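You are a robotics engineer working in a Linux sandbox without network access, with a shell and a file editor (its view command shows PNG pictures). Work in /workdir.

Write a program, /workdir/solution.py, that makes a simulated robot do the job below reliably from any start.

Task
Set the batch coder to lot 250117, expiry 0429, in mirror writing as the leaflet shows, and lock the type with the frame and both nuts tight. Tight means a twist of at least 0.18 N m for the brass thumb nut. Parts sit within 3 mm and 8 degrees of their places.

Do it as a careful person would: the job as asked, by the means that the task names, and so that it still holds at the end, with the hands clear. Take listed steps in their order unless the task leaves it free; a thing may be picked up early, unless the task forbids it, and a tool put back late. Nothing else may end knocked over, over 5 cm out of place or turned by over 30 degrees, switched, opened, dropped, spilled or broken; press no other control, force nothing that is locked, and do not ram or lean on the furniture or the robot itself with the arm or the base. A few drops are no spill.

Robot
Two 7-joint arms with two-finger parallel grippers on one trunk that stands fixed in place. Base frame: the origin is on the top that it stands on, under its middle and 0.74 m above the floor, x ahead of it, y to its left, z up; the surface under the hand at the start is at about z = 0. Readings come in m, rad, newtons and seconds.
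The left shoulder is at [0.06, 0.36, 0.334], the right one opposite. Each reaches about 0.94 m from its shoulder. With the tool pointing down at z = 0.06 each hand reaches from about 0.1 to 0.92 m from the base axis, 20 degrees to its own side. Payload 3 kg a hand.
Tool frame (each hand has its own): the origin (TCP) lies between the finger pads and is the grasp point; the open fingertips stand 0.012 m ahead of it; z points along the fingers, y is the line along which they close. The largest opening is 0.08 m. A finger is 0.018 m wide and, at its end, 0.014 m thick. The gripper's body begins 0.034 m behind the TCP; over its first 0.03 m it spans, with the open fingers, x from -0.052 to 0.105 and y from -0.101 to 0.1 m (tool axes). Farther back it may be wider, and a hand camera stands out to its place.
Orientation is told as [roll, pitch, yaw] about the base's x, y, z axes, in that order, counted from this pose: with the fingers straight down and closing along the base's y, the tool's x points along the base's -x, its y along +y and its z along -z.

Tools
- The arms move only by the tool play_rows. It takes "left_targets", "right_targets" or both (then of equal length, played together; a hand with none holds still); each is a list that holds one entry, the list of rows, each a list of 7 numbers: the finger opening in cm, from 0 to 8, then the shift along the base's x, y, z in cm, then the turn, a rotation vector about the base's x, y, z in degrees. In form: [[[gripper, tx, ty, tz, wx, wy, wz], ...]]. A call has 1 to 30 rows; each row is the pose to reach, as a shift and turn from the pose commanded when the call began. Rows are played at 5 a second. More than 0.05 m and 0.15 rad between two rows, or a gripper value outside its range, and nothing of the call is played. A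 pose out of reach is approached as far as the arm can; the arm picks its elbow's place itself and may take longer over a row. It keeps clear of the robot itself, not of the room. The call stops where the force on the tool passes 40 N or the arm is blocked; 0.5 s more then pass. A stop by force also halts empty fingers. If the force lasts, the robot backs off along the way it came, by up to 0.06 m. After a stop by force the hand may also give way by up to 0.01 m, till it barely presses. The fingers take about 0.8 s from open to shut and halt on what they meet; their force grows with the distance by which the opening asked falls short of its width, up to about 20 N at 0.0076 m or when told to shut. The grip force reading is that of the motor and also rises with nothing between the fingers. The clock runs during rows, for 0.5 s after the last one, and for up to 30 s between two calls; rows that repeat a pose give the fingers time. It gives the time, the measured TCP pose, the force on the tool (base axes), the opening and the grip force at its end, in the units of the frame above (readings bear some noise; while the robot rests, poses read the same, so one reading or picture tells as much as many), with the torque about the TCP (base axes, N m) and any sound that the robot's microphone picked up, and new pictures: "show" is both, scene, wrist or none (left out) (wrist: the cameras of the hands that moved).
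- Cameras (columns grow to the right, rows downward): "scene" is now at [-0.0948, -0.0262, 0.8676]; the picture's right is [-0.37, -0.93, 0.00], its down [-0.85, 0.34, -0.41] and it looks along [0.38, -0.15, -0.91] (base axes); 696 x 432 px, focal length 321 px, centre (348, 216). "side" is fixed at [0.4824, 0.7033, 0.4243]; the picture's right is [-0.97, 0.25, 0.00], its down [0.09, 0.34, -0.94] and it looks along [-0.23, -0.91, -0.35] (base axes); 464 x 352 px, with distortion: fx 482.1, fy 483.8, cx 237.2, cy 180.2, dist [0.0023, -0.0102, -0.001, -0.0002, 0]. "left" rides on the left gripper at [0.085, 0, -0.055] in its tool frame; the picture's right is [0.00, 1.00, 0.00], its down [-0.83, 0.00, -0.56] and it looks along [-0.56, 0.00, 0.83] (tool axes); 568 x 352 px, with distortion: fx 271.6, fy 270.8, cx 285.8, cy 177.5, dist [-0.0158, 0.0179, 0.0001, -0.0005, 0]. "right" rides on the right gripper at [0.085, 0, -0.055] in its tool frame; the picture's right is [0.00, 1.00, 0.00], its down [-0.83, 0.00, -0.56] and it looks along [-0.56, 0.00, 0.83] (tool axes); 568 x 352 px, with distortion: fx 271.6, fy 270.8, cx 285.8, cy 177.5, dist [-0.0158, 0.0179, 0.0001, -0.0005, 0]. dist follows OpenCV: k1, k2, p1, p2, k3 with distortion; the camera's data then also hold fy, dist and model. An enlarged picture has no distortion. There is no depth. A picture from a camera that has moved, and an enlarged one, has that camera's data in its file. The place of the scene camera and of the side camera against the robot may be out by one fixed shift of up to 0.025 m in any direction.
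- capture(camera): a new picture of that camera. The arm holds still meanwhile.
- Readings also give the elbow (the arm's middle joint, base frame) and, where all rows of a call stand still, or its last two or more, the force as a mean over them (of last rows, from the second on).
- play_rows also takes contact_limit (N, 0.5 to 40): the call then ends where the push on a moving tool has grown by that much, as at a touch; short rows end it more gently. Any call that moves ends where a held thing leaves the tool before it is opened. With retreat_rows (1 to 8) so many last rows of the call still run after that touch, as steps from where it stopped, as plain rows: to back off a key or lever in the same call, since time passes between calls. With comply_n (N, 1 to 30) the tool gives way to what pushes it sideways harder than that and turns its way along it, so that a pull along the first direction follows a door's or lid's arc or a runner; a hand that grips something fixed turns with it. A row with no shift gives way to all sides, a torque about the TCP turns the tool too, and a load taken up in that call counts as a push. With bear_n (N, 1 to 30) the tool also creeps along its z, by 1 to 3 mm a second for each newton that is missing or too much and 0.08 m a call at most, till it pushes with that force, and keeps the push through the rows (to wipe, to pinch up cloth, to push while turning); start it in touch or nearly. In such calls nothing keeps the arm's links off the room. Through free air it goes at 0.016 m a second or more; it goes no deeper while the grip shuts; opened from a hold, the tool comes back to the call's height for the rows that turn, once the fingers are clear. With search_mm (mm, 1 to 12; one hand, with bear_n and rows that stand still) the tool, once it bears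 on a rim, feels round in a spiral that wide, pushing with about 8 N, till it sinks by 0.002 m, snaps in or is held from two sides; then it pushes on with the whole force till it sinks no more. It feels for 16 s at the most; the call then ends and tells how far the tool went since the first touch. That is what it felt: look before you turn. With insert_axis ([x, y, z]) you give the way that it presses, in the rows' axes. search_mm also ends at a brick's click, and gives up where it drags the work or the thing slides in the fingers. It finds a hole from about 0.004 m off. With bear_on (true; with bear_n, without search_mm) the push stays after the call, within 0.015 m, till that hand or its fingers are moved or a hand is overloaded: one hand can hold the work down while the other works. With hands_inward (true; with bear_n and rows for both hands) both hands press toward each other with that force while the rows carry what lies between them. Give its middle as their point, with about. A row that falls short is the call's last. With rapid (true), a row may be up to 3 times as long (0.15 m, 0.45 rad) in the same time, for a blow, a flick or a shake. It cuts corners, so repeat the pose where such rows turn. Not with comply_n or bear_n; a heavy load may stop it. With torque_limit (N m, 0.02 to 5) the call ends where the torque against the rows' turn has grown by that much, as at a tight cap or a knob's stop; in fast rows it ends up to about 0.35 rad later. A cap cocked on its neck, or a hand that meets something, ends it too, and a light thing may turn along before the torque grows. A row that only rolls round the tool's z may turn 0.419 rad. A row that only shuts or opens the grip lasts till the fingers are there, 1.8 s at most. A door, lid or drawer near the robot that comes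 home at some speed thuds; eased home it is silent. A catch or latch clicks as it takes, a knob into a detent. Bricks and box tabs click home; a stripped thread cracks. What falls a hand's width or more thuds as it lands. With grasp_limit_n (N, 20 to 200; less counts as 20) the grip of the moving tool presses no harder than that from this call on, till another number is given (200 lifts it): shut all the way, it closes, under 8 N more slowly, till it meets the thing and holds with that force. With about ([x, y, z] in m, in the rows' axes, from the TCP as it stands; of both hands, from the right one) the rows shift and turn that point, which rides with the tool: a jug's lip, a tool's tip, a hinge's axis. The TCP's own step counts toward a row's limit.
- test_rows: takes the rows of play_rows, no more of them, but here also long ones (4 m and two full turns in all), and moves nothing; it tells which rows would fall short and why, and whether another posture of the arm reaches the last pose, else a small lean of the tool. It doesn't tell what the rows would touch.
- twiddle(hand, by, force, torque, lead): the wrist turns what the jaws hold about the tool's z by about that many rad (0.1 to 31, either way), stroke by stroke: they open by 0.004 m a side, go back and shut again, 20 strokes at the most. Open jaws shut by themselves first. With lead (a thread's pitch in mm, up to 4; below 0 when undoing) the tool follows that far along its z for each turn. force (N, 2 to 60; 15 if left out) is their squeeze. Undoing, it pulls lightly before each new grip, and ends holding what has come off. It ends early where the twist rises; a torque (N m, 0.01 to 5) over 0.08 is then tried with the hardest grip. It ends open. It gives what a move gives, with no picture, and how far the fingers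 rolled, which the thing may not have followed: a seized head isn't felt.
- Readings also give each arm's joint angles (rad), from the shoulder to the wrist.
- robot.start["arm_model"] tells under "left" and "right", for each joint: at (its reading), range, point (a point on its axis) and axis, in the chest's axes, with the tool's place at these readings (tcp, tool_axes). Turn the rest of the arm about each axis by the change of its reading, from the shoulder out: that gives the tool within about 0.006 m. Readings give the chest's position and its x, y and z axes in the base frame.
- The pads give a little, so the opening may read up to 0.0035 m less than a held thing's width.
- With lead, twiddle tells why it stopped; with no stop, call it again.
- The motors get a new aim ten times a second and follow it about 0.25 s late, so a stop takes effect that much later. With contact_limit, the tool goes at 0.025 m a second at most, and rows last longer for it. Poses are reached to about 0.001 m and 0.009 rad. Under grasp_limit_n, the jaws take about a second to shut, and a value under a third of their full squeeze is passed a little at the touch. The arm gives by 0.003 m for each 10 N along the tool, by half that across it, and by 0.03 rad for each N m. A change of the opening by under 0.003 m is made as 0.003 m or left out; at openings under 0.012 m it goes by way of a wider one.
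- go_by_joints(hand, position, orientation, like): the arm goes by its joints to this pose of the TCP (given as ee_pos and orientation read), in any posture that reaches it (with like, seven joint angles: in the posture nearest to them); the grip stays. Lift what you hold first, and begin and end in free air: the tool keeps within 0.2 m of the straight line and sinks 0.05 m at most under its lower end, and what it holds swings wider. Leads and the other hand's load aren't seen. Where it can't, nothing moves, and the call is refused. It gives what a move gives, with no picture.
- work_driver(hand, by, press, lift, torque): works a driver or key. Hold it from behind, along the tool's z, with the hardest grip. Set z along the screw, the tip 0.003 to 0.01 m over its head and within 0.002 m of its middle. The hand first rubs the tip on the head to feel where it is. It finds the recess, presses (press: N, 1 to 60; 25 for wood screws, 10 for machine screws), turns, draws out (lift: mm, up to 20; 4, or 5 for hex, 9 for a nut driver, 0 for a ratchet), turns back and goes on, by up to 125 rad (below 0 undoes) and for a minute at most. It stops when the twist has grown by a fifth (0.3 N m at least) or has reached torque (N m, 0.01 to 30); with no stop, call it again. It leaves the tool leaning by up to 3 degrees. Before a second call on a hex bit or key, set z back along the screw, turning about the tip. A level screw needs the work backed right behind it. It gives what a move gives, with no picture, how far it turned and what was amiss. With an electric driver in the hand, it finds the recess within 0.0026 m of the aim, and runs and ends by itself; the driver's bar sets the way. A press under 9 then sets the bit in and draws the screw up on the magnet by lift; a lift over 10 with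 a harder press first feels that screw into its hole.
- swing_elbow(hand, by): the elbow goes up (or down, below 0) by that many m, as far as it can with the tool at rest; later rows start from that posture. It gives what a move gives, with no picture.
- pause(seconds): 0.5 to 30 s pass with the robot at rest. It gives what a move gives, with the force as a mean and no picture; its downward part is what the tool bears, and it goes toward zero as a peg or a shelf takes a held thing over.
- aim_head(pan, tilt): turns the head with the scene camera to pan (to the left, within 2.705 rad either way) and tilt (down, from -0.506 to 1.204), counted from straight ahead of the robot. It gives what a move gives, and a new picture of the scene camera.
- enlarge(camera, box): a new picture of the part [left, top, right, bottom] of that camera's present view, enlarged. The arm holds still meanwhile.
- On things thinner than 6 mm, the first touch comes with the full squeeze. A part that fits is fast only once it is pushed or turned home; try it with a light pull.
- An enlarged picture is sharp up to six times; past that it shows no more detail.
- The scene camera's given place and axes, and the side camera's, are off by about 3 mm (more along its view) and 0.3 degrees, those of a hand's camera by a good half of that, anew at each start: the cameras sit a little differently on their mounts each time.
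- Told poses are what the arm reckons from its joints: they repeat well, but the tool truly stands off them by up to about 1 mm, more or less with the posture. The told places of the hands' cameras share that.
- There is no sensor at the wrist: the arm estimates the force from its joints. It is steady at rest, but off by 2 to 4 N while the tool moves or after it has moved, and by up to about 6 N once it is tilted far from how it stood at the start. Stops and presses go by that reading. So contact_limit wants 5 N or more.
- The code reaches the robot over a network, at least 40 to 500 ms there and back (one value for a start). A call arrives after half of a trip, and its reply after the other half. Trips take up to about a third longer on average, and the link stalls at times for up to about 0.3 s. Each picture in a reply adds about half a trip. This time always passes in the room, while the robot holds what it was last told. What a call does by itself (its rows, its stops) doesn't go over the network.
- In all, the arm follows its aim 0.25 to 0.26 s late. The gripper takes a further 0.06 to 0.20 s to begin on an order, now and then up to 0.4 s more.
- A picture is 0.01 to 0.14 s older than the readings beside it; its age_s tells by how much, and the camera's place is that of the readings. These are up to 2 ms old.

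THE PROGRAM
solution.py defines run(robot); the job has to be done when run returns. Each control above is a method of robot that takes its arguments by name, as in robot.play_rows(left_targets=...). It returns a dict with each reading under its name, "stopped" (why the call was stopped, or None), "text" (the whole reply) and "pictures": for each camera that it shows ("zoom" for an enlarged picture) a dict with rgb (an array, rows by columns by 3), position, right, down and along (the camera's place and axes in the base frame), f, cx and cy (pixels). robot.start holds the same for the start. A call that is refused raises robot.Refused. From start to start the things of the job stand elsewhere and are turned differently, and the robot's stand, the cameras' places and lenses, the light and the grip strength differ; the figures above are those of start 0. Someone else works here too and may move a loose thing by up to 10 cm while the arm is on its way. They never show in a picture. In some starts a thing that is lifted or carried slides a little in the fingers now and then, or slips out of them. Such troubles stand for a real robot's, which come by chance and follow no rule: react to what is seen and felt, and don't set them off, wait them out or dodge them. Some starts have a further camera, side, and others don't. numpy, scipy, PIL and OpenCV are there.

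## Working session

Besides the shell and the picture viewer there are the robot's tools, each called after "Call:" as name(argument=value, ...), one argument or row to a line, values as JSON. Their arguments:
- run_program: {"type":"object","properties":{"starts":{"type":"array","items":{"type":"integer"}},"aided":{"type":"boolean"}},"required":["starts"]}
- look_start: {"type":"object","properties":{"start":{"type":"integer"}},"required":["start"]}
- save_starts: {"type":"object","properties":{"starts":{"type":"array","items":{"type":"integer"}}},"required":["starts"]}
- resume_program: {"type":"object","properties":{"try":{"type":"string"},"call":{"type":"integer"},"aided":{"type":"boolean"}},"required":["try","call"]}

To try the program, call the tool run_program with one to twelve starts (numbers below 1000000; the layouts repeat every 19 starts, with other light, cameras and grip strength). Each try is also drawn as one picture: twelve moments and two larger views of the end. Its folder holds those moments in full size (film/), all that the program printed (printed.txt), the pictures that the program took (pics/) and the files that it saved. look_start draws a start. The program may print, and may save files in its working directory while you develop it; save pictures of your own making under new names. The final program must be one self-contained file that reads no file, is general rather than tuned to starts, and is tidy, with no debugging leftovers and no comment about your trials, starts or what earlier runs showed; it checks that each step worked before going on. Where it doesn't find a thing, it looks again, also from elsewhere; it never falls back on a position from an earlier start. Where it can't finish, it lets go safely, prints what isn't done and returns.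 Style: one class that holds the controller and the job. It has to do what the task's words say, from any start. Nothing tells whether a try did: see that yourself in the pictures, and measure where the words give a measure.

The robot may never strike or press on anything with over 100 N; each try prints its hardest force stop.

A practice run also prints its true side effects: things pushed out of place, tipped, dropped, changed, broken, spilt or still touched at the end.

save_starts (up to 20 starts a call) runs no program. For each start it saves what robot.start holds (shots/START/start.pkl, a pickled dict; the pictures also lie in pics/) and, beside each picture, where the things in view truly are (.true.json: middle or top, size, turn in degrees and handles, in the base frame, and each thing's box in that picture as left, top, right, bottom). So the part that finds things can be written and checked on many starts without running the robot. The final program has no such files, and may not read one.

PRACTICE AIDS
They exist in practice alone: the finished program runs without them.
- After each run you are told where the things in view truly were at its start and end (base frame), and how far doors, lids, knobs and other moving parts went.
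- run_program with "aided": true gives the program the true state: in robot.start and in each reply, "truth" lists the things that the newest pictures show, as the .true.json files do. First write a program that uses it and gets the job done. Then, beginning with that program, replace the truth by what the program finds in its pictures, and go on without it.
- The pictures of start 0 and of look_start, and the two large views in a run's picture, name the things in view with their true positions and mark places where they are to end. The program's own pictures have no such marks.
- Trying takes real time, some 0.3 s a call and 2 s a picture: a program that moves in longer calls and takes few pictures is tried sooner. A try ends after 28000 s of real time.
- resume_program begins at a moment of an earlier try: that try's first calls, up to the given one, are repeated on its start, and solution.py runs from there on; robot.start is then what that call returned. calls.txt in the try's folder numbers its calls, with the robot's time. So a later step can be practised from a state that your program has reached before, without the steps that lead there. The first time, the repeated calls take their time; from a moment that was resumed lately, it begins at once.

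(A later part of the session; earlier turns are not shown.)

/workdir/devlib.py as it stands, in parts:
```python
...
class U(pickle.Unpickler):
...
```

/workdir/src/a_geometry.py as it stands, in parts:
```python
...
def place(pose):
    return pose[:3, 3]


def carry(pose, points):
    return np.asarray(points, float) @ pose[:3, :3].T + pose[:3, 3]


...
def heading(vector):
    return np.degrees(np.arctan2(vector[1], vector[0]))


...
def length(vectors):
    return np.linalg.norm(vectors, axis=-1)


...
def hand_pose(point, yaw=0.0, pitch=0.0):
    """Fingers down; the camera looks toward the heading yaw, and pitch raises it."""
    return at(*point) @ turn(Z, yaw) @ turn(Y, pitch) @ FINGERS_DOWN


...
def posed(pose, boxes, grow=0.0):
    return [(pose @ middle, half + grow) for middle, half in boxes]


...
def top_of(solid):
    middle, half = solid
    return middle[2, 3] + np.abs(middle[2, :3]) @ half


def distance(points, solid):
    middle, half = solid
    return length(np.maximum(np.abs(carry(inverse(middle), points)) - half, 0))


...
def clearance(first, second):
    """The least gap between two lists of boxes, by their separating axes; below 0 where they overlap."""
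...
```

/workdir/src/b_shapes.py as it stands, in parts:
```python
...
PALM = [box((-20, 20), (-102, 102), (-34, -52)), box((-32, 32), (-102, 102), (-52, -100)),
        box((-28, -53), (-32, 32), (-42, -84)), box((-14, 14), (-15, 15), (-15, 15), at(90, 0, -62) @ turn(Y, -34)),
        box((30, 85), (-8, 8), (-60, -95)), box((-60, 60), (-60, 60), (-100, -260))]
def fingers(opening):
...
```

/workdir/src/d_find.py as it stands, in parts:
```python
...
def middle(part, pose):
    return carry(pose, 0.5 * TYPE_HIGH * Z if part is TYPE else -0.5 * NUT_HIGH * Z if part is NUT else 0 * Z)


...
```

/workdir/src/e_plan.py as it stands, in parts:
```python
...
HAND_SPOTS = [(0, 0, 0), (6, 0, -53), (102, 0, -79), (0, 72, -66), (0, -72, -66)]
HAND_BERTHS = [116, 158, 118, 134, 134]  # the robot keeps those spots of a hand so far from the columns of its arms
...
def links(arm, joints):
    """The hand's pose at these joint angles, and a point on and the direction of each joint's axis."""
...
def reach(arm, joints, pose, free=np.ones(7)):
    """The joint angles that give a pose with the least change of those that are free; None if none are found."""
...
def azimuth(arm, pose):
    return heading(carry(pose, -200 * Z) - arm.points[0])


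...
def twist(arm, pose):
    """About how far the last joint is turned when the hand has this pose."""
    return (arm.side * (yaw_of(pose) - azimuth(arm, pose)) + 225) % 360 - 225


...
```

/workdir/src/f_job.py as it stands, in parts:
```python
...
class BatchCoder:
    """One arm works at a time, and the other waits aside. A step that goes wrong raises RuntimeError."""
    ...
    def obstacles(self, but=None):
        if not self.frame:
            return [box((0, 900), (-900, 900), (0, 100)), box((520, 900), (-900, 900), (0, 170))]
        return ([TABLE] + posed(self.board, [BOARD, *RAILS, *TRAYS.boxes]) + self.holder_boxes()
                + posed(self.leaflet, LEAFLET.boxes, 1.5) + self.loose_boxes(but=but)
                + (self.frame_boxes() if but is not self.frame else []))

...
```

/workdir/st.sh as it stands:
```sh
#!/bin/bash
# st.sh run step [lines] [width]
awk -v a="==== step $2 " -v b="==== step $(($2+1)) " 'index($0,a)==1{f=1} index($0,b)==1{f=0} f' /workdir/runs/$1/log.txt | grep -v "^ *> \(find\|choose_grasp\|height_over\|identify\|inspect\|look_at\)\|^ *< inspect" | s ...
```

```bash
cd /workdir && ./st.sh 034_start20 5 1,130 190
```

```text
==== step 5 type 4, a 1 after call 214 cpu 18 16:02:25
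 .test row 1, 2 (row 1: the robot's body; short by 0.005 m and 0.035 rad; no clear posture from here)
 < choose_grasp <move right H[185.2 352.8 34. ] y-25.9 p54.0 o34 c17.0>
< find [<upright 1 [176.4 357.1 20. ] y-26 z-166 l0 g8.00708 s1.64>,<move right H[185.2 352.8 34. ] y-25.9 p54.0 o34 c17.0>]
 .218 345.3 r 16 [224.9 374.4 131.1] [0. 0. -161.] F [-0.3, -1.2, 1.3] Tz 0.02 w 33.9 0.0 q3 0.9 q7 -102 
 < identify <upright 1 [175.7 356.8 20.3] y-26 z-172 l0 g8.00708 s1.64>
 .test row 1, 2 (row 1: the other arm; short by 0.043 m and 1.815 rad; no clear posture from here; it does with the tool turned by [0.227, 0.471, 0.0] rad about the ba
< choose_grasp <move left H[180.3 354.6 36. ] y-25.6 p58.0 o27 c17.2>
 < choose_grasp <move left H[180.3 354.6 36. ] y-25.6 p58.0 o27 c17.2>
< find [<upright 1 [175.7 356.8 20.3] y-26 z-172 l0 g8.00708 s1.64>,<move left H[180.3 354.6 36. ] y-25.6 p58.0 o27 c17.2>]
 .223 354.9 r 27 [400.4 -320.2 660.4] [0.2 0. -0.2] F [-0.3, 0.0, 1.1] Tz 0.1 w 33.9 0.2 q3 0.4 q7 -9 
 .224 356.4 l 1 [399.5 320.4 658.6] [-0.1 0.1 -0.1] F [-2.6, 0.7, 0.3] Tz 0.08 w 27.1 0.1 q3 -0.2 q7 12 
 .225 362.1 l HOP hand=left [354.5 420. 239.9] [-0.2 0. -160.6] F [-0.8, -1.7, -1.3] Tz 0.35 w 27.1 0.0 q3 0.3 q7 -184 
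 .227 363.8 l 1 [354.6 419.9 239.9] [-0.2 0. -160.6] F [-0.7, -1.6, -1.4] Tz 0.35 w 27.1 0.0 q3 0.3 q7 -184 
 < identify <upright 1 [178. 357.2 20.5] y-26 z-139 l0 g8.00708 s1.64>
< choose_grasp <move right H[182.3 355. 34.5] y-25.6 p54.0 o34 c12.7>
 < choose_grasp <move right H[182.3 355. 34.5] y-25.6 p54.0 o34 c12.7>
< find [<upright 1 [178. 357.2 20.5] y-26 z-139 l0 g8.00708 s1.64>,<move right H[182.3 355. 34.5] y-25.6 p54.0 o34 c12.7>]
 .230 367.0 l 1 [354.6 419.9 239.9] [-0.2 0. -160.6] F [-0.7, -1.6, -1.4] Tz 0.35 w 27.1 0.1 q3 0.3 q7 -184 
 .231 372.6 l HOP hand=left [399.3 320.4 659.7] [0.1 -0.1 0. ] F [-2.6, 0.0, -2.3] Tz 0.07 w 27.1 0.1 q3 0.0 q7 6 
 .233 374.2 l 1 [399.4 320.4 659.7] [0.1 -0.1 -0.1] F [-2.6, 0.0, -2.4] Tz 0.07 w 27.1 0.1 q3 0.0 q7 6 
 .234 375.5 r 1 [400.4 -319.9 660.3] [0.2 0. -0.1] F [-0.3, -0.1, 1.2] Tz 0.09 w 33.9 0.0 q3 0.4 q7 -9 
 .refused go_by_joints it found no way there; nothing moved
 .235 377.1 r 1 [400.4 -319.9 660.4] [0.2 0. -0.1] F [-0.3, -0.1, 1.1] Tz 0.08 w 33.9 0.1 q3 0.4 q7 -9 
 .236 380.1 r HOP hand=right [400.6 -169.2 250.9] [-0.1 0.2 -0.1] F [0.9, -1.2, 1.4] Tz 0.19 w 33.9 0.1 q3 0.0 q7 29 
 .238 381.7 r 1 [400.7 -169.3 251. ] [-0.1 0.2 -0.1] F [0.9, -1.2, 1.3] Tz 0.18 w 33.9 0.0 q3 0.0 q7 29 
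 .test row 14 (row 14: the other arm; short by 0.012 m and 0.07 rad; no clear posture from here; it does with the tool turned by [0.244, 0.087, 0.0] rad about the base
 .240 383.4 r 1 [400.7 -169.3 251. ] [-0.1 0.2 -0.1] F [0.8, -1.3, 1.4] Tz 0.17 w 33.9 0.1 q3 0.0 q7 29 
 .refused go_by_joints it found no way there; nothing moved
 !go failed H[225.2 373.7 130.5] y-160.6 p0.0
 .242 390.7 r 22 [223.7 335.6 131.2] [0.2 -0.1 154.4] F [0.9, -0.5, 1.5] Tz 0.07 w 33.9 0.0 q3 0.9 q7 -55 
 < identify <upright 1 [175.3 356.9 20.2] y-26 z153 l1 g8.00708 s1.64>
< choose_grasp <move left H[179.7 354.8 35.9] y-25.7 p58.0 o27 c17.2>
 < choose_grasp <move left H[179.7 354.8 35.9] y-25.7 p58.0 o27 c17.2>
< find [<upright 1 [175.3 356.9 20.2] y-26 z153 l1 g8.00708 s1.64>,<move left H[179.7 354.8 35.9] y-25.7 p58.0 o27 c17.2>]
 .246 398.9 r 22 [400.6 -320.1 661.2] [-0.1 -0.3 0. ] F [-0.3, -0.3, 1.2] Tz 0.12 w 33.9 0.0 q3 0.4 q7 -7 
 .247 400.1 l 1 [399.6 320.1 659.5] [0.1 -0.1 -0.1] F [-1.7, 0.6, 0.8] Tz 0.17 w 27.1 0.0 q3 0.0 q7 6 
 .248 405.8 l HOP hand=left [354. 420. 238.9] [0.1 0. -160.5] F [-2.2, 0.3, 0.3] Tz 0.26 w 27.1 0.1 q3 0.3 q7 -184 
 .250 407.3 l 1 [354.1 420. 239.1] [0.1 0. -160.5] F [-2.2, 0.3, 0.4] Tz 0.25 w 27.1 0.1 q3 0.3 q7 -184 
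 < identify <upright 1 [178.2 357.3 20.4] y-26 z-130 l0 g8.00708 s1.65>
< choose_grasp <move right H[182.6 355.1 34.4] y-25.7 p54.0 o34 c12.7>
 < choose_grasp <move right H[182.6 355.1 34.4] y-25.7 p54.0 o34 c12.7>
< find [<upright 1 [178.2 357.3 20.4] y-26 z-130 l0 g8.00708 s1.65>,<move right H[182.6 355.1 34.4] y-25.7 p54.0 o34 c12.7>]
 .253 410.8 l 1 [354.1 420. 239.1] [0.1 0. -160.5] F [-2.2, 0.3, 0.3] Tz 0.26 w 27.1 0.1 q3 0.3 q7 -184 
 .254 416.4 l HOP hand=left [399.5 319.9 659.6] [0.1 -0.1 0.2] F [-3.6, 1.3, 0.2] Tz 0.03 w 27.1 0.0 q3 0.0 q7 6 
 .256 418.0 l 1 [399.5 319.9 659.6] [0.1 -0.1 0.1] F [-3.5, 1.3, 0.3] Tz 0.03 w 27.1 0.0 q3 0.0 q7 6 
 .257 419.3 r 1 [400.8 -319.9 661. ] [-0.2 -0.2 0.1] F [-0.2, -0.2, 1.1] Tz 0.07 w 33.9 0.1 q3 0.4 q7 -7 
 .refused go_by_joints it found no way there; nothing moved
 .258 421.0 r 1 [400.8 -319.9 661. ] [-0.2 -0.2 0.1] F [-0.3, -0.2, 1.0] Tz 0.08 w 33.9 0.1 q3 0.4 q7 -7 
 .259 423.8 r HOP hand=right [400.4 -169.8 250.4] [-0.1 0.1 0. ] F [0.9, -1.5, 1.2] Tz 0.26 w 33.9 0.1 q3 0.0 q7 29 
 .261 425.4 r 1 [400.6 -169.9 250.6] [0. 0.1 0. ] F [1.0, -1.6, 1.3] Tz 0.25 w 33.9 0.0 q3 0.0 q7 29 
 .263 432.4 r 22 [224.2 336.2 131.5] [-0.1 0.2 154.3] F [-0.1, -1.0, 3.3] Tz 0.05 w 33.9 0.1 q3 0.9 q7 -55 
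 < identify <upright 1 [175.7 356.6 20.1] y-26 z88 l0 g8.00708 s1.62>
< choose_grasp <move left H[180.3 354.4 35.8] y-25.6 p58.0 o27 c17.1>
 < choose_grasp <move left H[180.3 354.4 35.8] y-25.6 p58.0 o27 c17.1>
< find [<upright 1 [175.7 356.6 20.1] y-26 z88 l0 g8.00708 s1.62>,<move left H[180.3 354.4 35.8] y-25.6 p58.0 o27 c17.1>]
 .267 440.7 r 22 [400.1 -319.5 660.6] [0. 0.2 -0.1] F [1.1, -0.1, 1.2] Tz 0.06 w 33.9 0.0 q3 0.4 q7 -7 
 .268 442.0 l 1 [399.5 320. 659.5] [0.1 -0.1 0.1] F [-1.5, 0.2, -0.8] Tz 0.08 w 27.1 0.0 q3 0.0 q7 6 
 .269 447.6 l HOP hand=left [354.6 419.8 239.8] [0. 0. -160.5] F [-1.8, -1.1, -0.3] Tz 0.33 w 27.1 0.0 q3 0.3 q7 -184 
 .271 449.1 l 1 [354.6 419.8 239.7] [0. 0. -160.5] F [-1.9, -1.1, -0.2] Tz 0.32 w 27.1 0.0 q3 0.3 q7 -184 
 < identify <upright 1 [178.2 357.3 20.4] y-26 z-155 l0 g8.00708 s1.65>
< choose_grasp <move right H[182.6 355.2 34.4] y-25.6 p54.0 o34 c12.7>
 < choose_grasp <move right H[182.6 355.2 34.4] y-25.6 p54.0 o34 c12.7>
< find [<upright 1 [178.2 357.3 20.4] y-26 z-155 l0 g8.00708 s1.65>,<move right H[182.6 355.2 34.4] y-25.6 p54.0 o34 c12.7>]
 .274 452.6 l 1 [354.6 419.8 239.7] [0. 0. -160.5] F [-1.9, -1.1, -0.3] Tz 0.33 w 27.1 0.1 q3 0.3 q7 -184 
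 .275 458.3 l HOP hand=left [399.6 320.2 659.6] [0. 0.1 0.2] F [0.1, -0.7, 0.4] Tz 0.13 w 27.1 0.1 q3 0.0 q7 6 
 .277 459.8 l 1 [399.6 320.2 659.5] [0. 0.2 0.1] F [0.1, -0.7, 0.3] Tz 0.12 w 27.1 0.1 q3 0.0 q7 6 
 .278 461.1 r 1 [400.2 -319.5 660.5] [-0.1 0.2 0. ] F [1.1, -0.1, 1.3] Tz 0.07 w 33.9 0.0 q3 0.4 q7 -7 
 .refused go_by_joints it found no way there; nothing moved
 .279 462.8 r 1 [400.2 -319.5 660.5] [-0.1 0.2 0. ] F [1.2, -0.3, 1.3] Tz 0.06 w 33.9 0.1 q3 0.4 q7 -7 
 .280 465.6 r HOP hand=right [401. -169.5 250.5] [0.1 -0.1 0.1] F [0.9, -1.8, 1.2] Tz 0.12 w 33.9 0.0 q3 -0.0 q7 29 
 .282 467.2 r 1 [401.1 -169.5 250.9] [0.1 -0.1 0.1] F [0.8, -1.9, 1.1] Tz 0.14 w 33.9 0.1 q3 -0.0 q7 29 
 .284 474.1 r 22 [223.8 335.7 130.9] [0.1 -0.1 154.5] F [0.7, -2.4, 1.1] Tz -0.06 w 33.9 0.1 q3 0.9 q7 -55 
 < identify <upright 1 [175.5 356.8 20. ] y-26 z157 l1 g8.00708 s1.62>
< choose_grasp <move left H[180. 354.7 35.7] y-25.6 p58.0 o27 c17.2>
 < choose_grasp <move left H[180. 354.7 35.7] y-25.6 p58.0 o27 c17.2>
< find [<upright 1 [175.5 356.8 20. ] y-26 z157 l1 g8.00708 s1.62>,<move left H[180. 354.7 35.7] y-25.6 p58.0 o27 c17.2>]
 .288 482.4 r 22 [400.7 -319.5 660.7] [0. 0.2 0. ] F [0.1, -0.2, 0.8] Tz 0.12 w 33.9 0.0 q3 0.4 q7 -7 
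 .289 483.9 l 1 [399.8 320. 659.4] [0. 0.2 0.1] F [-1.9, -0.3, 0.1] Tz 0.3 w 27.1 0.1 q3 0.0 q7 6 
 .290 489.5 l HOP hand=left [354.1 420.4 239.4] [0.1 0.1 -160.5] F [-1.1, -1.7, 0.7] Tz 0.36 w 27.1 0.0 q3 0.3 q7 -184 UNSOUND-0 
 .292 491.1 l 1 [354.2 420.4 239.4] [0.1 0.1 -160.4] F [-0.9, -1.9, 1.0] Tz 0.36 w 27.1 0.0 q3 0.3 q7 -184 UNSOUND-0 
 < identify <upright 1 [178.2 357.5 20.4] y-25 z-124 l0 g8.00708 s1.64>
< choose_grasp <move right H[182.5 355.4 34.4] y-25.5 p54.0 o34 c12.7>
 < choose_grasp <move right H[182.5 355.4 34.4] y-25.5 p54.0 o34 c12.7>
< find [<upright 1 [178.2 357.5 20.4] y-25 z-124 l0 g8.00708 s1.64>,<move right H[182.5 355.4 34.4] y-25.5 p54.0 o34 c12.7>]
 .295 494.5 l 1 [354.2 420.4 239.4] [0.1 0.1 -160.4] F [-1.0, -1.9, 1.0] Tz 0.37 w 27.1 0.1 q3 0.3 q7 -184 UNSOUND-0 
 .296 500.1 l HOP hand=left [399.6 320.3 659.4] [0.1 -0.1 0.2] F [-2.0, -0.6, -1.6] Tz 0.23 w 27.1 0.0 q3 0.0 q7 7 
 .298 501.8 l 1 [399.7 320.3 659.3] [0.1 -0.1 0.2] F [-2.0, -1.0, -1.1] Tz 0.25 w 27.1 0.1 q3 0.0 q7 7 
 .299 503.1 r 1 [400.8 -319.5 660.6] [0. 0.3 0.1] F [-0.1, -0.4, 0.8] Tz 0.12 w 33.9 0.0 q3 0.4 q7 -7 
 .refused go_by_joints it found no way there; nothing moved
 .300 504.7 r 1 [400.8 -319.5 660.6] [0. 0.3 0.1] F [-0.1, -0.6, 0.9] Tz 0.11 w 33.9 0.1 q3 0.4 q7 -7 
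 .301 507.6 r HOP hand=right [400.5 -169.7 250.6] [-0.3 0. -0.1] F [0.5, -0.2, 1.3] Tz 0.13 w 33.9 0.1 q3 0.0 q7 30 
 .303 509.3 r 1 [400.6 -169.9 250.7] [-0.2 0.1 -0.1] F [0.4, -0.2, 1.1] Tz 0.13 w 33.9 0.1 q3 0.0 q7 30 
 .305 516.1 r 22 [224.3 336.7 130.7] [0. 0.2 154.7] F [0.7, -1.4, 0.3] Tz 0.08 w 33.9 0.2 q3 0.9 q7 -55 
 < identify <upright 1 [175.5 356.8 19.9] y-26 z145 l0 g8.00708 s1.63>
< choose_grasp <move left H[180. 354.6 35.6] y-25.6 p58.0 o27 c17.2>
 < choose_grasp <move left H[180. 354.6 35.6] y-25.6 p58.0 o27 c17.2>
< find [<upright 1 [175.5 356.8 19.9] y-26 z145 l0 g8.00708 s1.63>,<move left H[180. 354.6 35.6] y-25.6 p58.0 o27 c17.2>]
 .309 524.3 r 22 [400.8 -319.4 661.1] [0.2 -0.1 0. ] F [0.1, -0.8, 1.1] Tz 0.19 w 33.9 0.1 q3 0.4 q7 -8 
 .310 525.7 l 1 [399.8 320.2 659.2] [0.1 -0.1 0.2] F [-1.8, -1.6, -1.2] Tz 0.23 w 27.1 0.0 q3 0.0 q7 7 
 .311 531.2 l HOP hand=left [354.1 420.3 239.4] [0.1 0.1 -160.4] F [-1.1, -2.1, 0.0] Tz 0.21 w 27.1 0.1 q3 0.3 q7 -184 UNSOUND-0 
 .313 532.8 l 1 [354.2 420.3 239.5] [0.1 0.1 -160.3] F [-1.1, -2.1, 0.1] Tz 0.22 w 27.1 0.0 q3 0.3 q7 -184 
 < identify <upright 1 [178.1 357.6 20.3] y-26 z-142 l0 g8.00708 s1.65>
< choose_grasp <move right H[182.5 355.4 34.4] y-25.7 p54.0 o34 c12.7>
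 < choose_grasp <move right H[182.5 355.4 34.4] y-25.7 p54.0 o34 c12.7>
< find [<upright 1 [178.1 357.6 20.3] y-26 z-142 l0 g8.00708 s1.65>,<move right H[182.5 355.4 34.4] y-25.7 p54.0 o34 c12.7>]
 .316 536.1 l 1 [354.2 420.3 239.5] [0.1 0.1 -160.3] F [-1.0, -2.1, 0.1] Tz 0.21 w 27.1 0.1 q3 0.3 q7 -184 
 .317 541.7 l HOP hand=left [399.4 320.1 659.7] [-0.1 -0.2 -0.1] F [-1.2, 0.4, -1.1] Tz 0.12 w 27.1 0.0 q3 0.0 q7 6 
 .319 543.3 l 1 [399.5 320.1 659.6] [-0.1 -0.2 -0.1] F [-1.2, 0.4, -1.1] Tz 0.12 w 27.1 0.1 q3 0.0 q7 6 
 .320 544.5 r 1 [400.9 -319.4 660.9] [0.2 -0.1 0. ] F [-0.1, -1.1, 1.4] Tz 0.24 w 33.9 0.0 q3 0.4 q7 -8 
 .refused go_by_joints it found no way there; nothing moved
 .321 546.1 r 1 [400.9 -319.4 660.9] [0.2 -0.1 0. ] F [0.0, -1.1, 1.4] Tz 0.26 w 33.9 0.1 q3 0.4 q7 -8 
 .322 548.9 r HOP hand=right [400.6 -169.5 250.7] [0.2 0. -0.2] F [0.2, -1.6, 1.4] Tz 0.16 w 33.9 0.1 q3 0.0 q7 29 
 .324 550.5 r 1 [400.5 -169.4 250.7] [0.2 0. -0.2] F [0.2, -1.5, 1.5] Tz 0.13 w 33.9 0.1 q3 0.0 q7 29 
 .326 557.3 r 22 [223.3 336.5 130.7] [-0.1 0.2 154.5] F [1.3, -1.7, 1.0] Tz -0.06 w 33.9 0.1 q3 0.9 q7 -55 
 < identify <upright 1 [175.4 356.8 20. ] y-26 z153 l1 g8.00708 s1.64>
< choose_grasp <move left H[179.9 354.6 35.6] y-25.6 p58.0 o27 c17.2>
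 < choose_grasp <move left H[179.9 354.6 35.6] y-25.6 p58.0 o27 c17.2>
< find [<upright 1 [175.4 356.8 20. ] y-26 z153 l1 g8.00708 s1.64>,<move left H[179.9 354.6 35.6] y-25.6 p58.0 o27 c17.2>]
 .330 565.5 r 22 [400.2 -319.3 661. ] [0. -0.2 0.3] F [0.3, -1.6, 0.5] Tz 0.26 w 33.9 0.1 q3 0.4 q7 -7 
 .331 566.8 l 1 [399.5 320. 659.6] [-0.1 -0.2 -0.1] F [-0.1, -1.8, 0.7] Tz 0.18 w 27.1 0.1 q3 0.0 q7 6 
 .332 572.4 l HOP hand=left [354. 420.2 239.5] [0.2 0.1 -160.3] F [-1.6, -2.0, 0.4] Tz 0.25 w 27.1 0.0 q3 0.3 q7 -184 UNSOUND-0 
 .334 573.9 l 1 [354.1 420.2 239.6] [0.2 0.1 -160.3] F [-1.6, -2.0, 0.4] Tz 0.25 w 27.1 0.1 q3 0.3 q7 -184 
 < identify <upright 1 [177.9 357.4 20.4] y-25 z-158 l0 g8.00708 s1.65>
< choose_grasp <move right H[182.3 355.3 34.5] y-25.5 p54.0 o34 c12.7>
 < choose_grasp <move right H[182.3 355.3 34.5] y-25.5 p54.0 o34 c12.7>
< find [<upright 1 [177.9 357.4 20.4] y-25 z-158 l0 g8.00708 s1.65>,<move right H[182.3 355.3 34.5] y-25.5 p54.0 o34 c12.7>]
 .337 577.2 l 1 [354.1 420.2 239.6] [0.2 0.1 -160.3] F [-1.6, -2.0, 0.4] Tz 0.26 w 27.1 0.0 q3 0.3 q7 -184 
 .338 582.9 l HOP hand=left [399.4 320.2 659.1] [0.2 -0.2 -0.2] F [1.0, -0.7, -1.2] Tz 0.16 w 27.1 0.1 q3 0.0 q7 6 
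 .340 584.4 l 1 [399.5 320.2 659.1] [0.1 -0.2 -0.2] F [0.9, -0.7, -1.3] Tz 0.16 w 27.1 0.1 q3 0.0 q7 6 
```

```bash
cd /workdir && grep -n "====" runs/034_start28/log.txt; ./st.sh 034_start28 11 1,400 230 | grep -v "^ *\.[0-9]* [0-9.]* [lr] 1 " | head -70
```

```text
1:==== step 1 finding the holder and the frame after call 0 cpu 0 15:53:40
85:==== step 2 type 1, a 2 after call 72 cpu 7 15:55:31
121:==== step 3 type 2, a 5 after call 96 cpu 8 15:56:26
156:==== step 4 type 3, a 0 after call 119 cpu 9 15:57:15
214:==== step 5 type 4, a 1 after call 159 cpu 11 15:58:45
249:==== step 6 type 5, a 1 after call 182 cpu 12 15:59:40
310:==== step 7 type 6, a 7 after call 224 cpu 15 16:01:24
347:==== step 8 type 7, a 0 after call 249 cpu 16 16:02:23
382:==== step 9 type 8, a 4 after call 272 cpu 17 16:03:02
467:==== step 10 type 9, a 2 after call 333 cpu 22 16:05:18
502:==== step 11 type 10, a 9 after call 356 cpu 23 16:06:10
821:==== step 12 clearing the hands after call 797 cpu 117 16:18:45
==== step 11 type 10, a 9 after call 356 cpu 23 16:06:10
 < choose_grasp <move left H[191.7 -333.9 20.3] y-166.3 p-20.0 o31 c30.8>
< find [<on its wide side None [187.2 -334.7 6.2] y-91 z-177 l90 g0 s1.29>,<move left H[191.7 -333.9 20.3] y-166.3 p-20.0 o31 c30.8>]
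 .358 448.5 r 16 [399.8 -320. 660.4] [-0.1 0. -0.1] F [-0.7, -1.2, -0.7] Tz 0.09 w 19.2 0.2 q3 0.1 q7 5 
 .360 454.1 l 21 [220.9 -298.1 115.7] [0. 0.1 -132.2] F [0.8, 0.7, 0.7] Tz 0.05 w 31.2 0.1 q3 0.6 q7 -37 
 < identify <on its wide side None [186.9 -335.4 5.8] y-101 z-177 l90 g0 s1.26>
 .test row 2 (row 2: the robot's body; short by 0.066 m and 0.0 rad; another posture of the arm )
< choose_grasp <move left H[189. -336.3 19.6] y161.1 p-28.0 o35 c32.9>
> pick <on its wide side None [186.9 -335.4 5.8] y-101 z-177 l90 g0 s1.26> <move left H[189. -336.3 19.6] y161.1 p-28.0 o35 c32.9>
 .365 461.7 l HOP hand=left [189.8 -336.3 144.9] [0. -28. 160.8] F [2.6, -0.4, -2.4] Tz -0.12 w 35.2 0.0 q3 0.5 q7 -124 
 .367 464.0 l 3 [188.9 -336.8 54.4] [0. -28. 160.8] F [1.5, -1.7, 0.8] Tz 0.07 w 35.2 0.1 q3 -0.1 q7 -137 UNSOUND-21 
 .369 466.7 l 8 contac=9 [190.1 -336.4 22.9] [-0.1 -28. 160.9] F [0.7, -0.7, 1.6] Tz 0.03 w 35.2 0.0 q3 -0.1 q7 -137 UNSOUND-18 row 8 (left hand): the force on the tool changed by as much as was asked; the commanded pose now li 
< pick False
 > survey [[..],[..]]
 .372 472.4 l 3 [189.4 -336.3 144.8] [0. -27.9 161. ] F [0.6, -1.9, 0.1] Tz 0.08 w 79.2 0.0 q3 -0.0 q7 -134 UNSOUND-18 
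 .373 476.8 l HOP hand=left [429.8 170.1 279.4] [-0.2 25.1 -0.1] F [0.9, -2.4, 0.7] Tz 0.0 w 79.2 0.2 q3 -0.1 q7 19 
 .378 479.8 l 5 [360.2 250.3 269.5] [0. 34.8 0. ] F [1.7, -1.8, 0.6] Tz -0.04 w 79.2 0.0 q3 -0.1 q7 12 
 .381 483.2 l 11 [400. 319.9 659.4] [0. -0.1 0.1] F [0.3, -0.4, 0.4] Tz 0.15 w 79.2 0.0 q3 -0.1 q7 9 
 .383 487.0 r 12 [429.3 -169.9 281. ] [0. 25. 0.] F [-0.8, -0.6, 0.3] Tz 0.05 w 79.6 0.0 q3 0.3 q7 18 
 .386 489.1 r 5 [359.8 -250.2 270.6] [0. 34.9 -0.1] F [0.3, -1.8, 0.4] Tz 0.17 w 79.6 0.1 q3 0.2 q7 10 
 > survey [..]
 .389 494.3 r 7 [329.3 -60. 230.8] [-0.3 30.3 0.1] F [1.2, -0.2, -1.2] Tz 0.1 w 79.6 0.0 q3 0.4 q7 28 
 .392 496.5 r 6 [500.3 -101.1 240.8] [0.2 29.8 -0.1] F [-0.7, -0.1, 0.0] Tz 0.25 w 79.6 0.0 q3 0.3 q7 24 
 .395 499.2 r 8 [469.7 -350.6 261.4] [0.3 30.3 0.2] F [-0.8, -0.2, 0.7] Tz 0.15 w 79.6 0.1 q3 0.1 q7 1 
 .398 501.2 r 5 [380.1 -360.4 251.3] [0. 39.9 0.2] F [1.5, -1.7, -1.3] Tz -0.05 w 79.6 0.0 q3 0.1 q7 -1 
 .401 504.6 r 12 [399.8 -320.2 660.9] [-0.3 -0.1 0.2] F [1.2, -0.8, 0.4] Tz -0.13 w 79.6 0.1 q3 0.1 q7 2 
 .403 508.2 l 14 [330.1 59.9 229.8] [0.3 30.1 -0.1] F [2.0, -0.3, 0.6] Tz 0.04 w 79.2 0.0 q3 0.2 q7 29 
 .406 510.5 l 6 [500.9 100.8 239.9] [0.3 30.1 0. ] F [-0.1, -1.4, 0.5] Tz -0.04 w 79.2 0.0 q3 0.1 q7 22 
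 .409 513.1 l 8 [470.1 349.9 259.6] [-0.1 29.9 -0.2] F [1.5, -2.4, -0.3] Tz -0.18 w 79.2 0.1 q3 -0.1 q7 1 
 .412 515.1 l 5 [380.3 360. 249.9] [-0.3 40.1 -0.2] F [2.6, -2.4, 1.0] Tz -0.1 w 79.2 0.0 q3 -0.1 q7 0 
 ! RuntimeError('none is to be seen that the hands can get at')
> recover
 .417 522.0 l 7 [430.6 169.1 279.9] [0. 24.9 0. ] F [-0.1, -0.1, 0.8] Tz 0.09 w 79.2 0.0 q3 0.1 q7 19 
 .420 523.9 l 5 [359.9 250.2 269.6] [-0.1 34.8 0. ] F [2.8, -2.4, -0.2] Tz -0.05 w 79.2 0.0 q3 0.1 q7 11 
 .423 527.1 l 11 [400.2 320.1 659.4] [-0.2 0.2 0.1] F [-0.2, -0.3, -0.1] Tz 0.04 w 79.2 0.1 q3 -0.0 q7 8 
 .425 530.4 r 12 [429.6 -170. 280.7] [0.2 25. -0.4] F [-0.7, -1.0, -0.2] Tz 0.18 w 79.6 0.2 q3 0.4 q7 18 
 .428 532.3 r 5 [359.9 -251. 271.2] [-0.1 35. -0.3] F [0.0, -1.0, -0.4] Tz 0.0 w 79.6 0.1 q3 0.3 q7 9 
 > look_over [..]
 > locate_holder [..]
 > locate_frame [..]
 > survey [[..],[..]]
 .431 535.4 r 5 [430.6 -170.8 281.2] [0.1 25. -0.3] F [0.5, -1.0, -0.5] Tz 0.0 w 79.6 0.0 q3 0.4 q7 17 
 .434 537.5 r 5 [360.2 -250.3 270.7] [0.3 34.7 0.1] F [-0.1, 0.4, 0.4] Tz 0.19 w 79.6 0.1 q3 0.3 q7 9 
 .437 540.7 r 11 [399.7 -320.7 660.8] [-0.1 0. 0. ] F [0.0, 0.6, 0.1] Tz -0.14 w 79.6 0.0 q3 0.1 q7 2 
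 .439 543.9 l 12 [430.8 169.7 279.9] [0. 24.8 -0.2] F [1.8, -0.2, 0.0] Tz -0.01 w 79.2 0.0 q3 0.1 q7 18 
 .442 545.9 l 5 [360.1 250.1 269.7] [-0.1 34.7 0. ] F [2.6, -2.9, 0.8] Tz -0.2 w 79.2 0.0 q3 0.1 q7 11 
 .test row 1, 2 (row 1: the robot's body; short by 0.244 m and 1.082 rad; another posture of the arm )
 < choose_grasp <move left H[189. -336.3 19.6] y161.1 p-28.0 o35 c32.9>
< find [<on its wide side None [186.9 -335.4 5.8] y-101 z-177 l90 g0 s1.26>,<move left H[189. -336.3 19.6] y161.1 p-28.0 o35 c32.9>]
 .446 555.1 l 23 [221. -298.1 115.5] [0.2 0. -131.9] F [2.2, -1.3, 0.3] Tz 0.04 w 35.2 0.2 q3 0.7 q7 -34 
 < identify <on its wide side None [186.9 -335.5 5.9] y-148 z-177 l90 g0 s1.26>
 .test row 2 (row 2: the robot's body; short by 0.066 m and 0.0 rad; another posture of the arm )
< choose_grasp <move left H[189.1 -336.4 19.7] y160.9 p-28.0 o35 c32.9>
> pick <on its wide side None [186.9 -335.5 5.9] y-148 z-177 l90 g0 s1.26> <move left H[189.1 -336.4 19.7] y160.9 p-28.0 o35 c32.9>
 .451 562.6 l HOP hand=left [189.3 -336.5 144.6] [-0.1 -27.9 161.1] F [1.4, -1.6, -0.2] Tz -0.19 w 35.2 0.1 q3 0.5 q7 -124 
 .test row 3 (row 3: the robot's body; short by 0.031 m and 0.0 rad; no clear posture from here; it does with the tool turned by [-0.227, 0.07, 0.122] rad about the bas
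 .454 569.6 l 30 [400.8 170.2 249.1] [-0.2 -0.1 0.2] F [0.3, -2.1, 0.8] Tz 0.07 w 35.2 0.1 q3 0.2 q7 25 
 .457 577.3 l 30 [189.4 -336.6 91.9] [-0.1 -27.8 160.7] F [2.2, -0.2, -1.3] Tz 0.03 w 35.2 0.0 q3 0.5 q7 -123 
 ! RuntimeError('the arm fell short')
> recover
 .462 587.6 l 30 [407.9 122.8 261.6] [0.1 20. -18.5] F [-0.6, -2.1, 1.1] Tz -0.15 w 79.2 0.0 q3 -0.1 q7 12 
 .463 589.0 l 4 [431. 170.2 279.3] [0.1 25. 0.3] F [0.2, -1.9, 0.4] Tz 0.06 w 79.2 0.0 q3 -0.1 q7 20 
 .466 591.0 l 5 [359.8 249.5 269.2] [0.1 34.9 0.3] F [2.1, -2.8, -0.1] Tz -0.18 w 79.2 0.1 q3 -0.3 q7 15 
 .469 594.2 l HOP hand=left [400. 320.6 659.8] [0.2 -0.2 0.1] F [0.2, -0.4, -0.1] Tz 0.06 w 79.2 0.1 q3 0.0 q7 7 
 .473 598.4 r 12 [430.2 -170.3 280.9] [0. 25.1 -0.1] F [-0.2, -1.5, -0.2] Tz -0.15 w 79.6 0.0 q3 0.4 q7 17 
 .476 600.6 r 5 [359.8 -250.8 271.3] [0.1 35.1 -0.1] F [0.8, -0.5, -0.7] Tz 0.25 w 79.6 0.1 q3 0.3 q7 8 
 > look_over [..]
 > locate_holder [..]
 > locate_frame [..]
 > survey [[..],[..]]
```

```bash
cd /workdir && cat > /tmp/t9.py <<'E'
import sys; sys.argv=sys.argv[:1]
from devlib import *
calls,state=U(open('/workdir/runs/034_start28/state11.pkl','rb')).load()
job=BatchCoder.__new__(BatchCoder); vars(job).update(state)
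t=[t for t in job.things if 'side' in t.stance][0]
print(place(job.board),heading(job.board[:3,0]),middle(t.part,t.pose),t.pose)
arms={a.hand:a for a in (job.arm,job.other)}
obs=job.obstacles(but=t)
def terms(arm,j):
    if j is None: return None
    _, (_, _, upper, elbow, wrist, _, flange), axes = links(arm, j)
    spots = [upper, flange, (elbow + wrist) / 2, elbow + 55 * axes[3], elbow - 55 * axes[3], wrist + 72 * arm.side * axes[5], wrist - 20 * arm.side * axes[5]]
    return np.minimum(300 * (j - arm.span[:, 0]), 300 * (arm.span[:, 1] - j)).round(0), [int(distance(spots, s).min() - 58) for s in arm.bounds]
for hand,arm in arms.items():
  for pitch in (-20,-24,-28):
    pose=hand_pose([191,-335,17],183,pitch)
    swing, turned = np.radians(-arm.side * azimuth(arm, pose)), np.radians(twist(arm, pose))
    print(hand,pitch,'berth',(length(carry(pose, HAND_SPOTS)[:, :2] - [60,-360]) - HAND_BERTHS).round(0),'fing',round(clearance(posed(pose,fingers(28)),[s for s in obs if top_of(s)>1]),1),'palm',round(clearance(posed(pose,PALM),obs),1), round(clearance(posed(pose,PALM),arm.bounds),1))
    for sw in (0,.4,-.4,.8,-.8):
        j=reach(arm, np.array([swing - sw, 0, sw, 2.2, 0, 1.1, turned]), pose, free=np.arange(7) != 2)
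        print('   ',sw,None if j is None else j.round(2),terms(arm,j))
print(arms['left'].span)
E
PYTHONPATH=/workdir python3 /tmp/t9.py
```

```text
Traceback (most recent call last):
  File "/tmp/t9.py", line 2, in <module>
    from devlib import *
  File "/workdir/devlib.py", line 3, in <module>
    exec(compile(_src,'lib','exec'))
    ~~~~^^^^^^^^^^^^^^^^^^^^^^^^^^^^
  File "lib", line 8, in <module>
    def draw(view,items,blockers=(),scale=1):
    ^^^^^^^^^^
ModuleNotFoundError: No module named 'cv2'
```

```bash
cd /workdir && echo $PYTHONPATH; sed -i "1s|.*|import sys; sys.path.insert(0,'/workdir')|" /tmp/t9.py; python3 /tmp/t9.py
```

```text
[ 350.34 -121.72   12.5 ] 0.08722263291863216 [ 187.19 -334.68    6.18] [[  -0.      0.05   -1.    199.68]
 [  -0.02   -1.     -0.05 -334.09]
 [  -1.      0.02    0.      6.17]
 [   0.      0.      0.      1.  ]]
right -20 berth [ 17.  -1. 138.  30.  45.] fing 1.8 palm -6.2 30.0
    0 [ 0.47  0.17  0.    3.17  0.85  0.18 -3.59] (array([692., 439., 832., -66., 576., 201., -11.]), [172, -8, 536, 721, 290])
    0.4 None None
    -0.4 [ 0.97  0.21 -0.4   3.13  1.12  0.28 -3.77] (array([540., 428., 712., -55., 496., 230., -64.]), [133, -12, 513, 687, 310])
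    0.8 None None
    -0.8 None None
right -24 berth [ 17.   2. 140.  34.  49.] fing 2.2 palm -9.3 30.0
    0 [ 0.29  0.15  0.    3.17  0.41  0.24 -3.32] (array([744., 445., 832., -67., 710., 219.,  72.]), [196, 19, 557, 742, 262])
    0.4 [-0.5   0.19  0.4   3.16 -0.54  0.26 -2.74] (array([680., 435., 712., -64., 670., 224., 246.]), [273, 26, 596, 804, 202])
    -0.4 [ 0.86  0.19 -0.4   3.13  0.82  0.32 -3.58] (array([573., 433., 712., -56., 585., 243.,  -8.]), [150, 7, 527, 701, 290])
    0.8 [-1.13  0.33  0.8   3.1  -1.07  0.44 -2.39] (array([492., 391., 592., -46., 509., 277., 350.]), [282, 38, 596, 804, 126])
    -0.8 [ 1.4   0.31 -0.8   3.09  1.13  0.47 -3.78] (array([413., 399., 592., -44., 494., 288., -66.]), [89, 3, 471, 650, 311])
right -28 berth [ 17.   5. 142.  38.  52.] fing 2.5 palm -11.9 30.0
    0 [ 0.21  0.16  0.    3.14  0.23  0.34 -3.22] (array([768., 443., 832., -57., 763., 247., 102.]), [207, 38, 567, 750, 254])
    0.4 [-0.41  0.18  0.4   3.13 -0.28  0.34 -2.9 ] (array([710., 436., 712., -56., 748., 248., 198.]), [259, 40, 595, 799, 216])
    -0.4 [ 0.77  0.19 -0.4   3.11  0.6   0.39 -3.45] (array([601., 434., 712., -50., 651., 262.,  31.]), [163, 28, 537, 710, 277])
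    0.8 [-1.06  0.33  0.8   3.08 -0.88  0.48 -2.51] (array([513., 393., 592., -41., 568., 290., 313.]), [285, 44, 597, 804, 135])
    -0.8 [ 1.33  0.31 -0.8   3.07  0.97  0.53 -3.69] (array([433., 398., 592., -37., 541., 304., -40.]), [97, 21, 474, 653, 302])
left -20 berth [ 17.  -1. 138.  30.  45.] fing 1.8 palm -6.2 30.0
    0 [ 1.32  0.98  0.    1.39  0.44  0.9  -2.07] (array([436., 198., 832., 358., 699., 415., 446.]), [-24, 43, 174, 366, 320])
    0.4 [ 1.01  1.03  0.4   1.4  -0.01  0.85 -1.84] (array([528., 183., 712., 362., 830., 400., 515.]), [41, 57, 166, 341, 320])
    -0.4 [ 1.61  1.04 -0.4   1.36  0.83  1.03 -2.24] (array([349., 181., 712., 348., 582., 455., 397.]), [-58, 31, 183, 383, 320])
    0.8 [ 0.73  1.21  0.8   1.38 -0.53  0.92 -1.58] (array([613., 129., 592., 356., 674., 421., 593.]), [116, 56, 171, 308, 320])
    -0.8 [ 1.85  1.19 -0.8   1.33  1.21  1.23 -2.34] (array([275., 133., 592., 339., 469., 514., 365.]), [-58, 23, 179, 394, 320])
left -24 berth [ 17.   2. 140.  34.  49.] fing 2.2 palm -9.3 30.0
    0 [ 1.3   1.    0.    1.36  0.51  0.95 -2.12] (array([441., 193., 832., 349., 679., 431., 431.]), [-19, 53, 174, 367, 320])
    0.4 [ 1.    1.04  0.4   1.38  0.07  0.88 -1.91] (array([531., 178., 712., 355., 809., 410., 495.]), [45, 63, 166, 342, 320])
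    -0.4 [ 1.59  1.05 -0.4   1.33  0.89  1.09 -2.27] (array([356., 176., 712., 339., 565., 473., 386.]), [-58, 43, 184, 386, 320])
    0.8 [ 0.72  1.22  0.8   1.36 -0.45  0.93 -1.65] (array([614., 125., 592., 350., 698., 426., 573.]), [118, 63, 172, 308, 320])
    -0.8 [ 1.82  1.21 -0.8   1.3   1.26  1.29 -2.36] (array([284., 129., 592., 331., 454., 523., 359.]), [-58, 37, 182, 397, 320])
left -28 berth [ 17.   5. 142.  38.  52.] fing 2.5 palm -11.9 30.0
    0 [ 1.29  1.02  0.    1.32  0.57  1.   -2.17] (array([446., 187., 832., 339., 660., 447., 418.]), [-13, 64, 174, 369, 321])
    0.4 [ 0.99  1.06  0.4   1.35  0.15  0.92 -1.97] (array([534., 173., 712., 346., 787., 423., 478.]), [48, 69, 167, 343, 321])
    -0.4 [ 1.56  1.07 -0.4   1.29  0.94  1.15 -2.3 ] (array([363., 170., 712., 330., 550., 491., 377.]), [-58, 56, 184, 389, 321])
    0.8 [ 0.72  1.24  0.8   1.34 -0.37  0.95 -1.71] (array([616., 120., 592., 343., 722., 432., 554.]), [121, 69, 172, 308, 321])
    -0.8 [ 1.79  1.22 -0.8   1.27  1.3   1.35 -2.38] (array([293., 125., 592., 323., 441., 505., 353.]), [-58, 51, 185, 401, 321])
[[-2.77  2.77]
 [-1.64  1.64]
 [-2.77  2.77]
 [ 0.19  2.95]
 [-2.77  2.77]
 [-0.49  3.03]
 [-3.56  1.99]]
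```

```bash
cd /workdir && cat >> /tmp/t9.py <<'E'
print('----')
pose=hand_pose([191,-335,17],183,-24)
for i,p in enumerate(posed(pose,PALM)):
    for o in obs:
        c=clearance([p],[o])
        if c<8: print(i,place(p[0]).round(0),round(c,1),place(o[0]).round(0),o[1].round(0))
for x in job.things: print(x.stance,x.figure,middle(x.part,x.pose).round(0))
E
python3 /tmp/t9.py | sed -n '/----/,$p'
```

```text
----
3 [ 298. -329.   37.] 0.3 [ 285. -335.   12.] [ 6. 11.  4.]
3 [ 298. -329.   37.] -9.3 [ 285. -335.   24.] [6. 9. 9.]
4 [ 275. -331.   64.] 4.2 [ 285. -335.   24.] [6. 9. 9.]
upright 8 [ 285. -335.   21.]
upright 3 [ 345. -289.   20.]
nut None [368.  62.  14.]
nut None [ 412. -300.   14.]
on its wide side None [ 187. -335.    6.]
```

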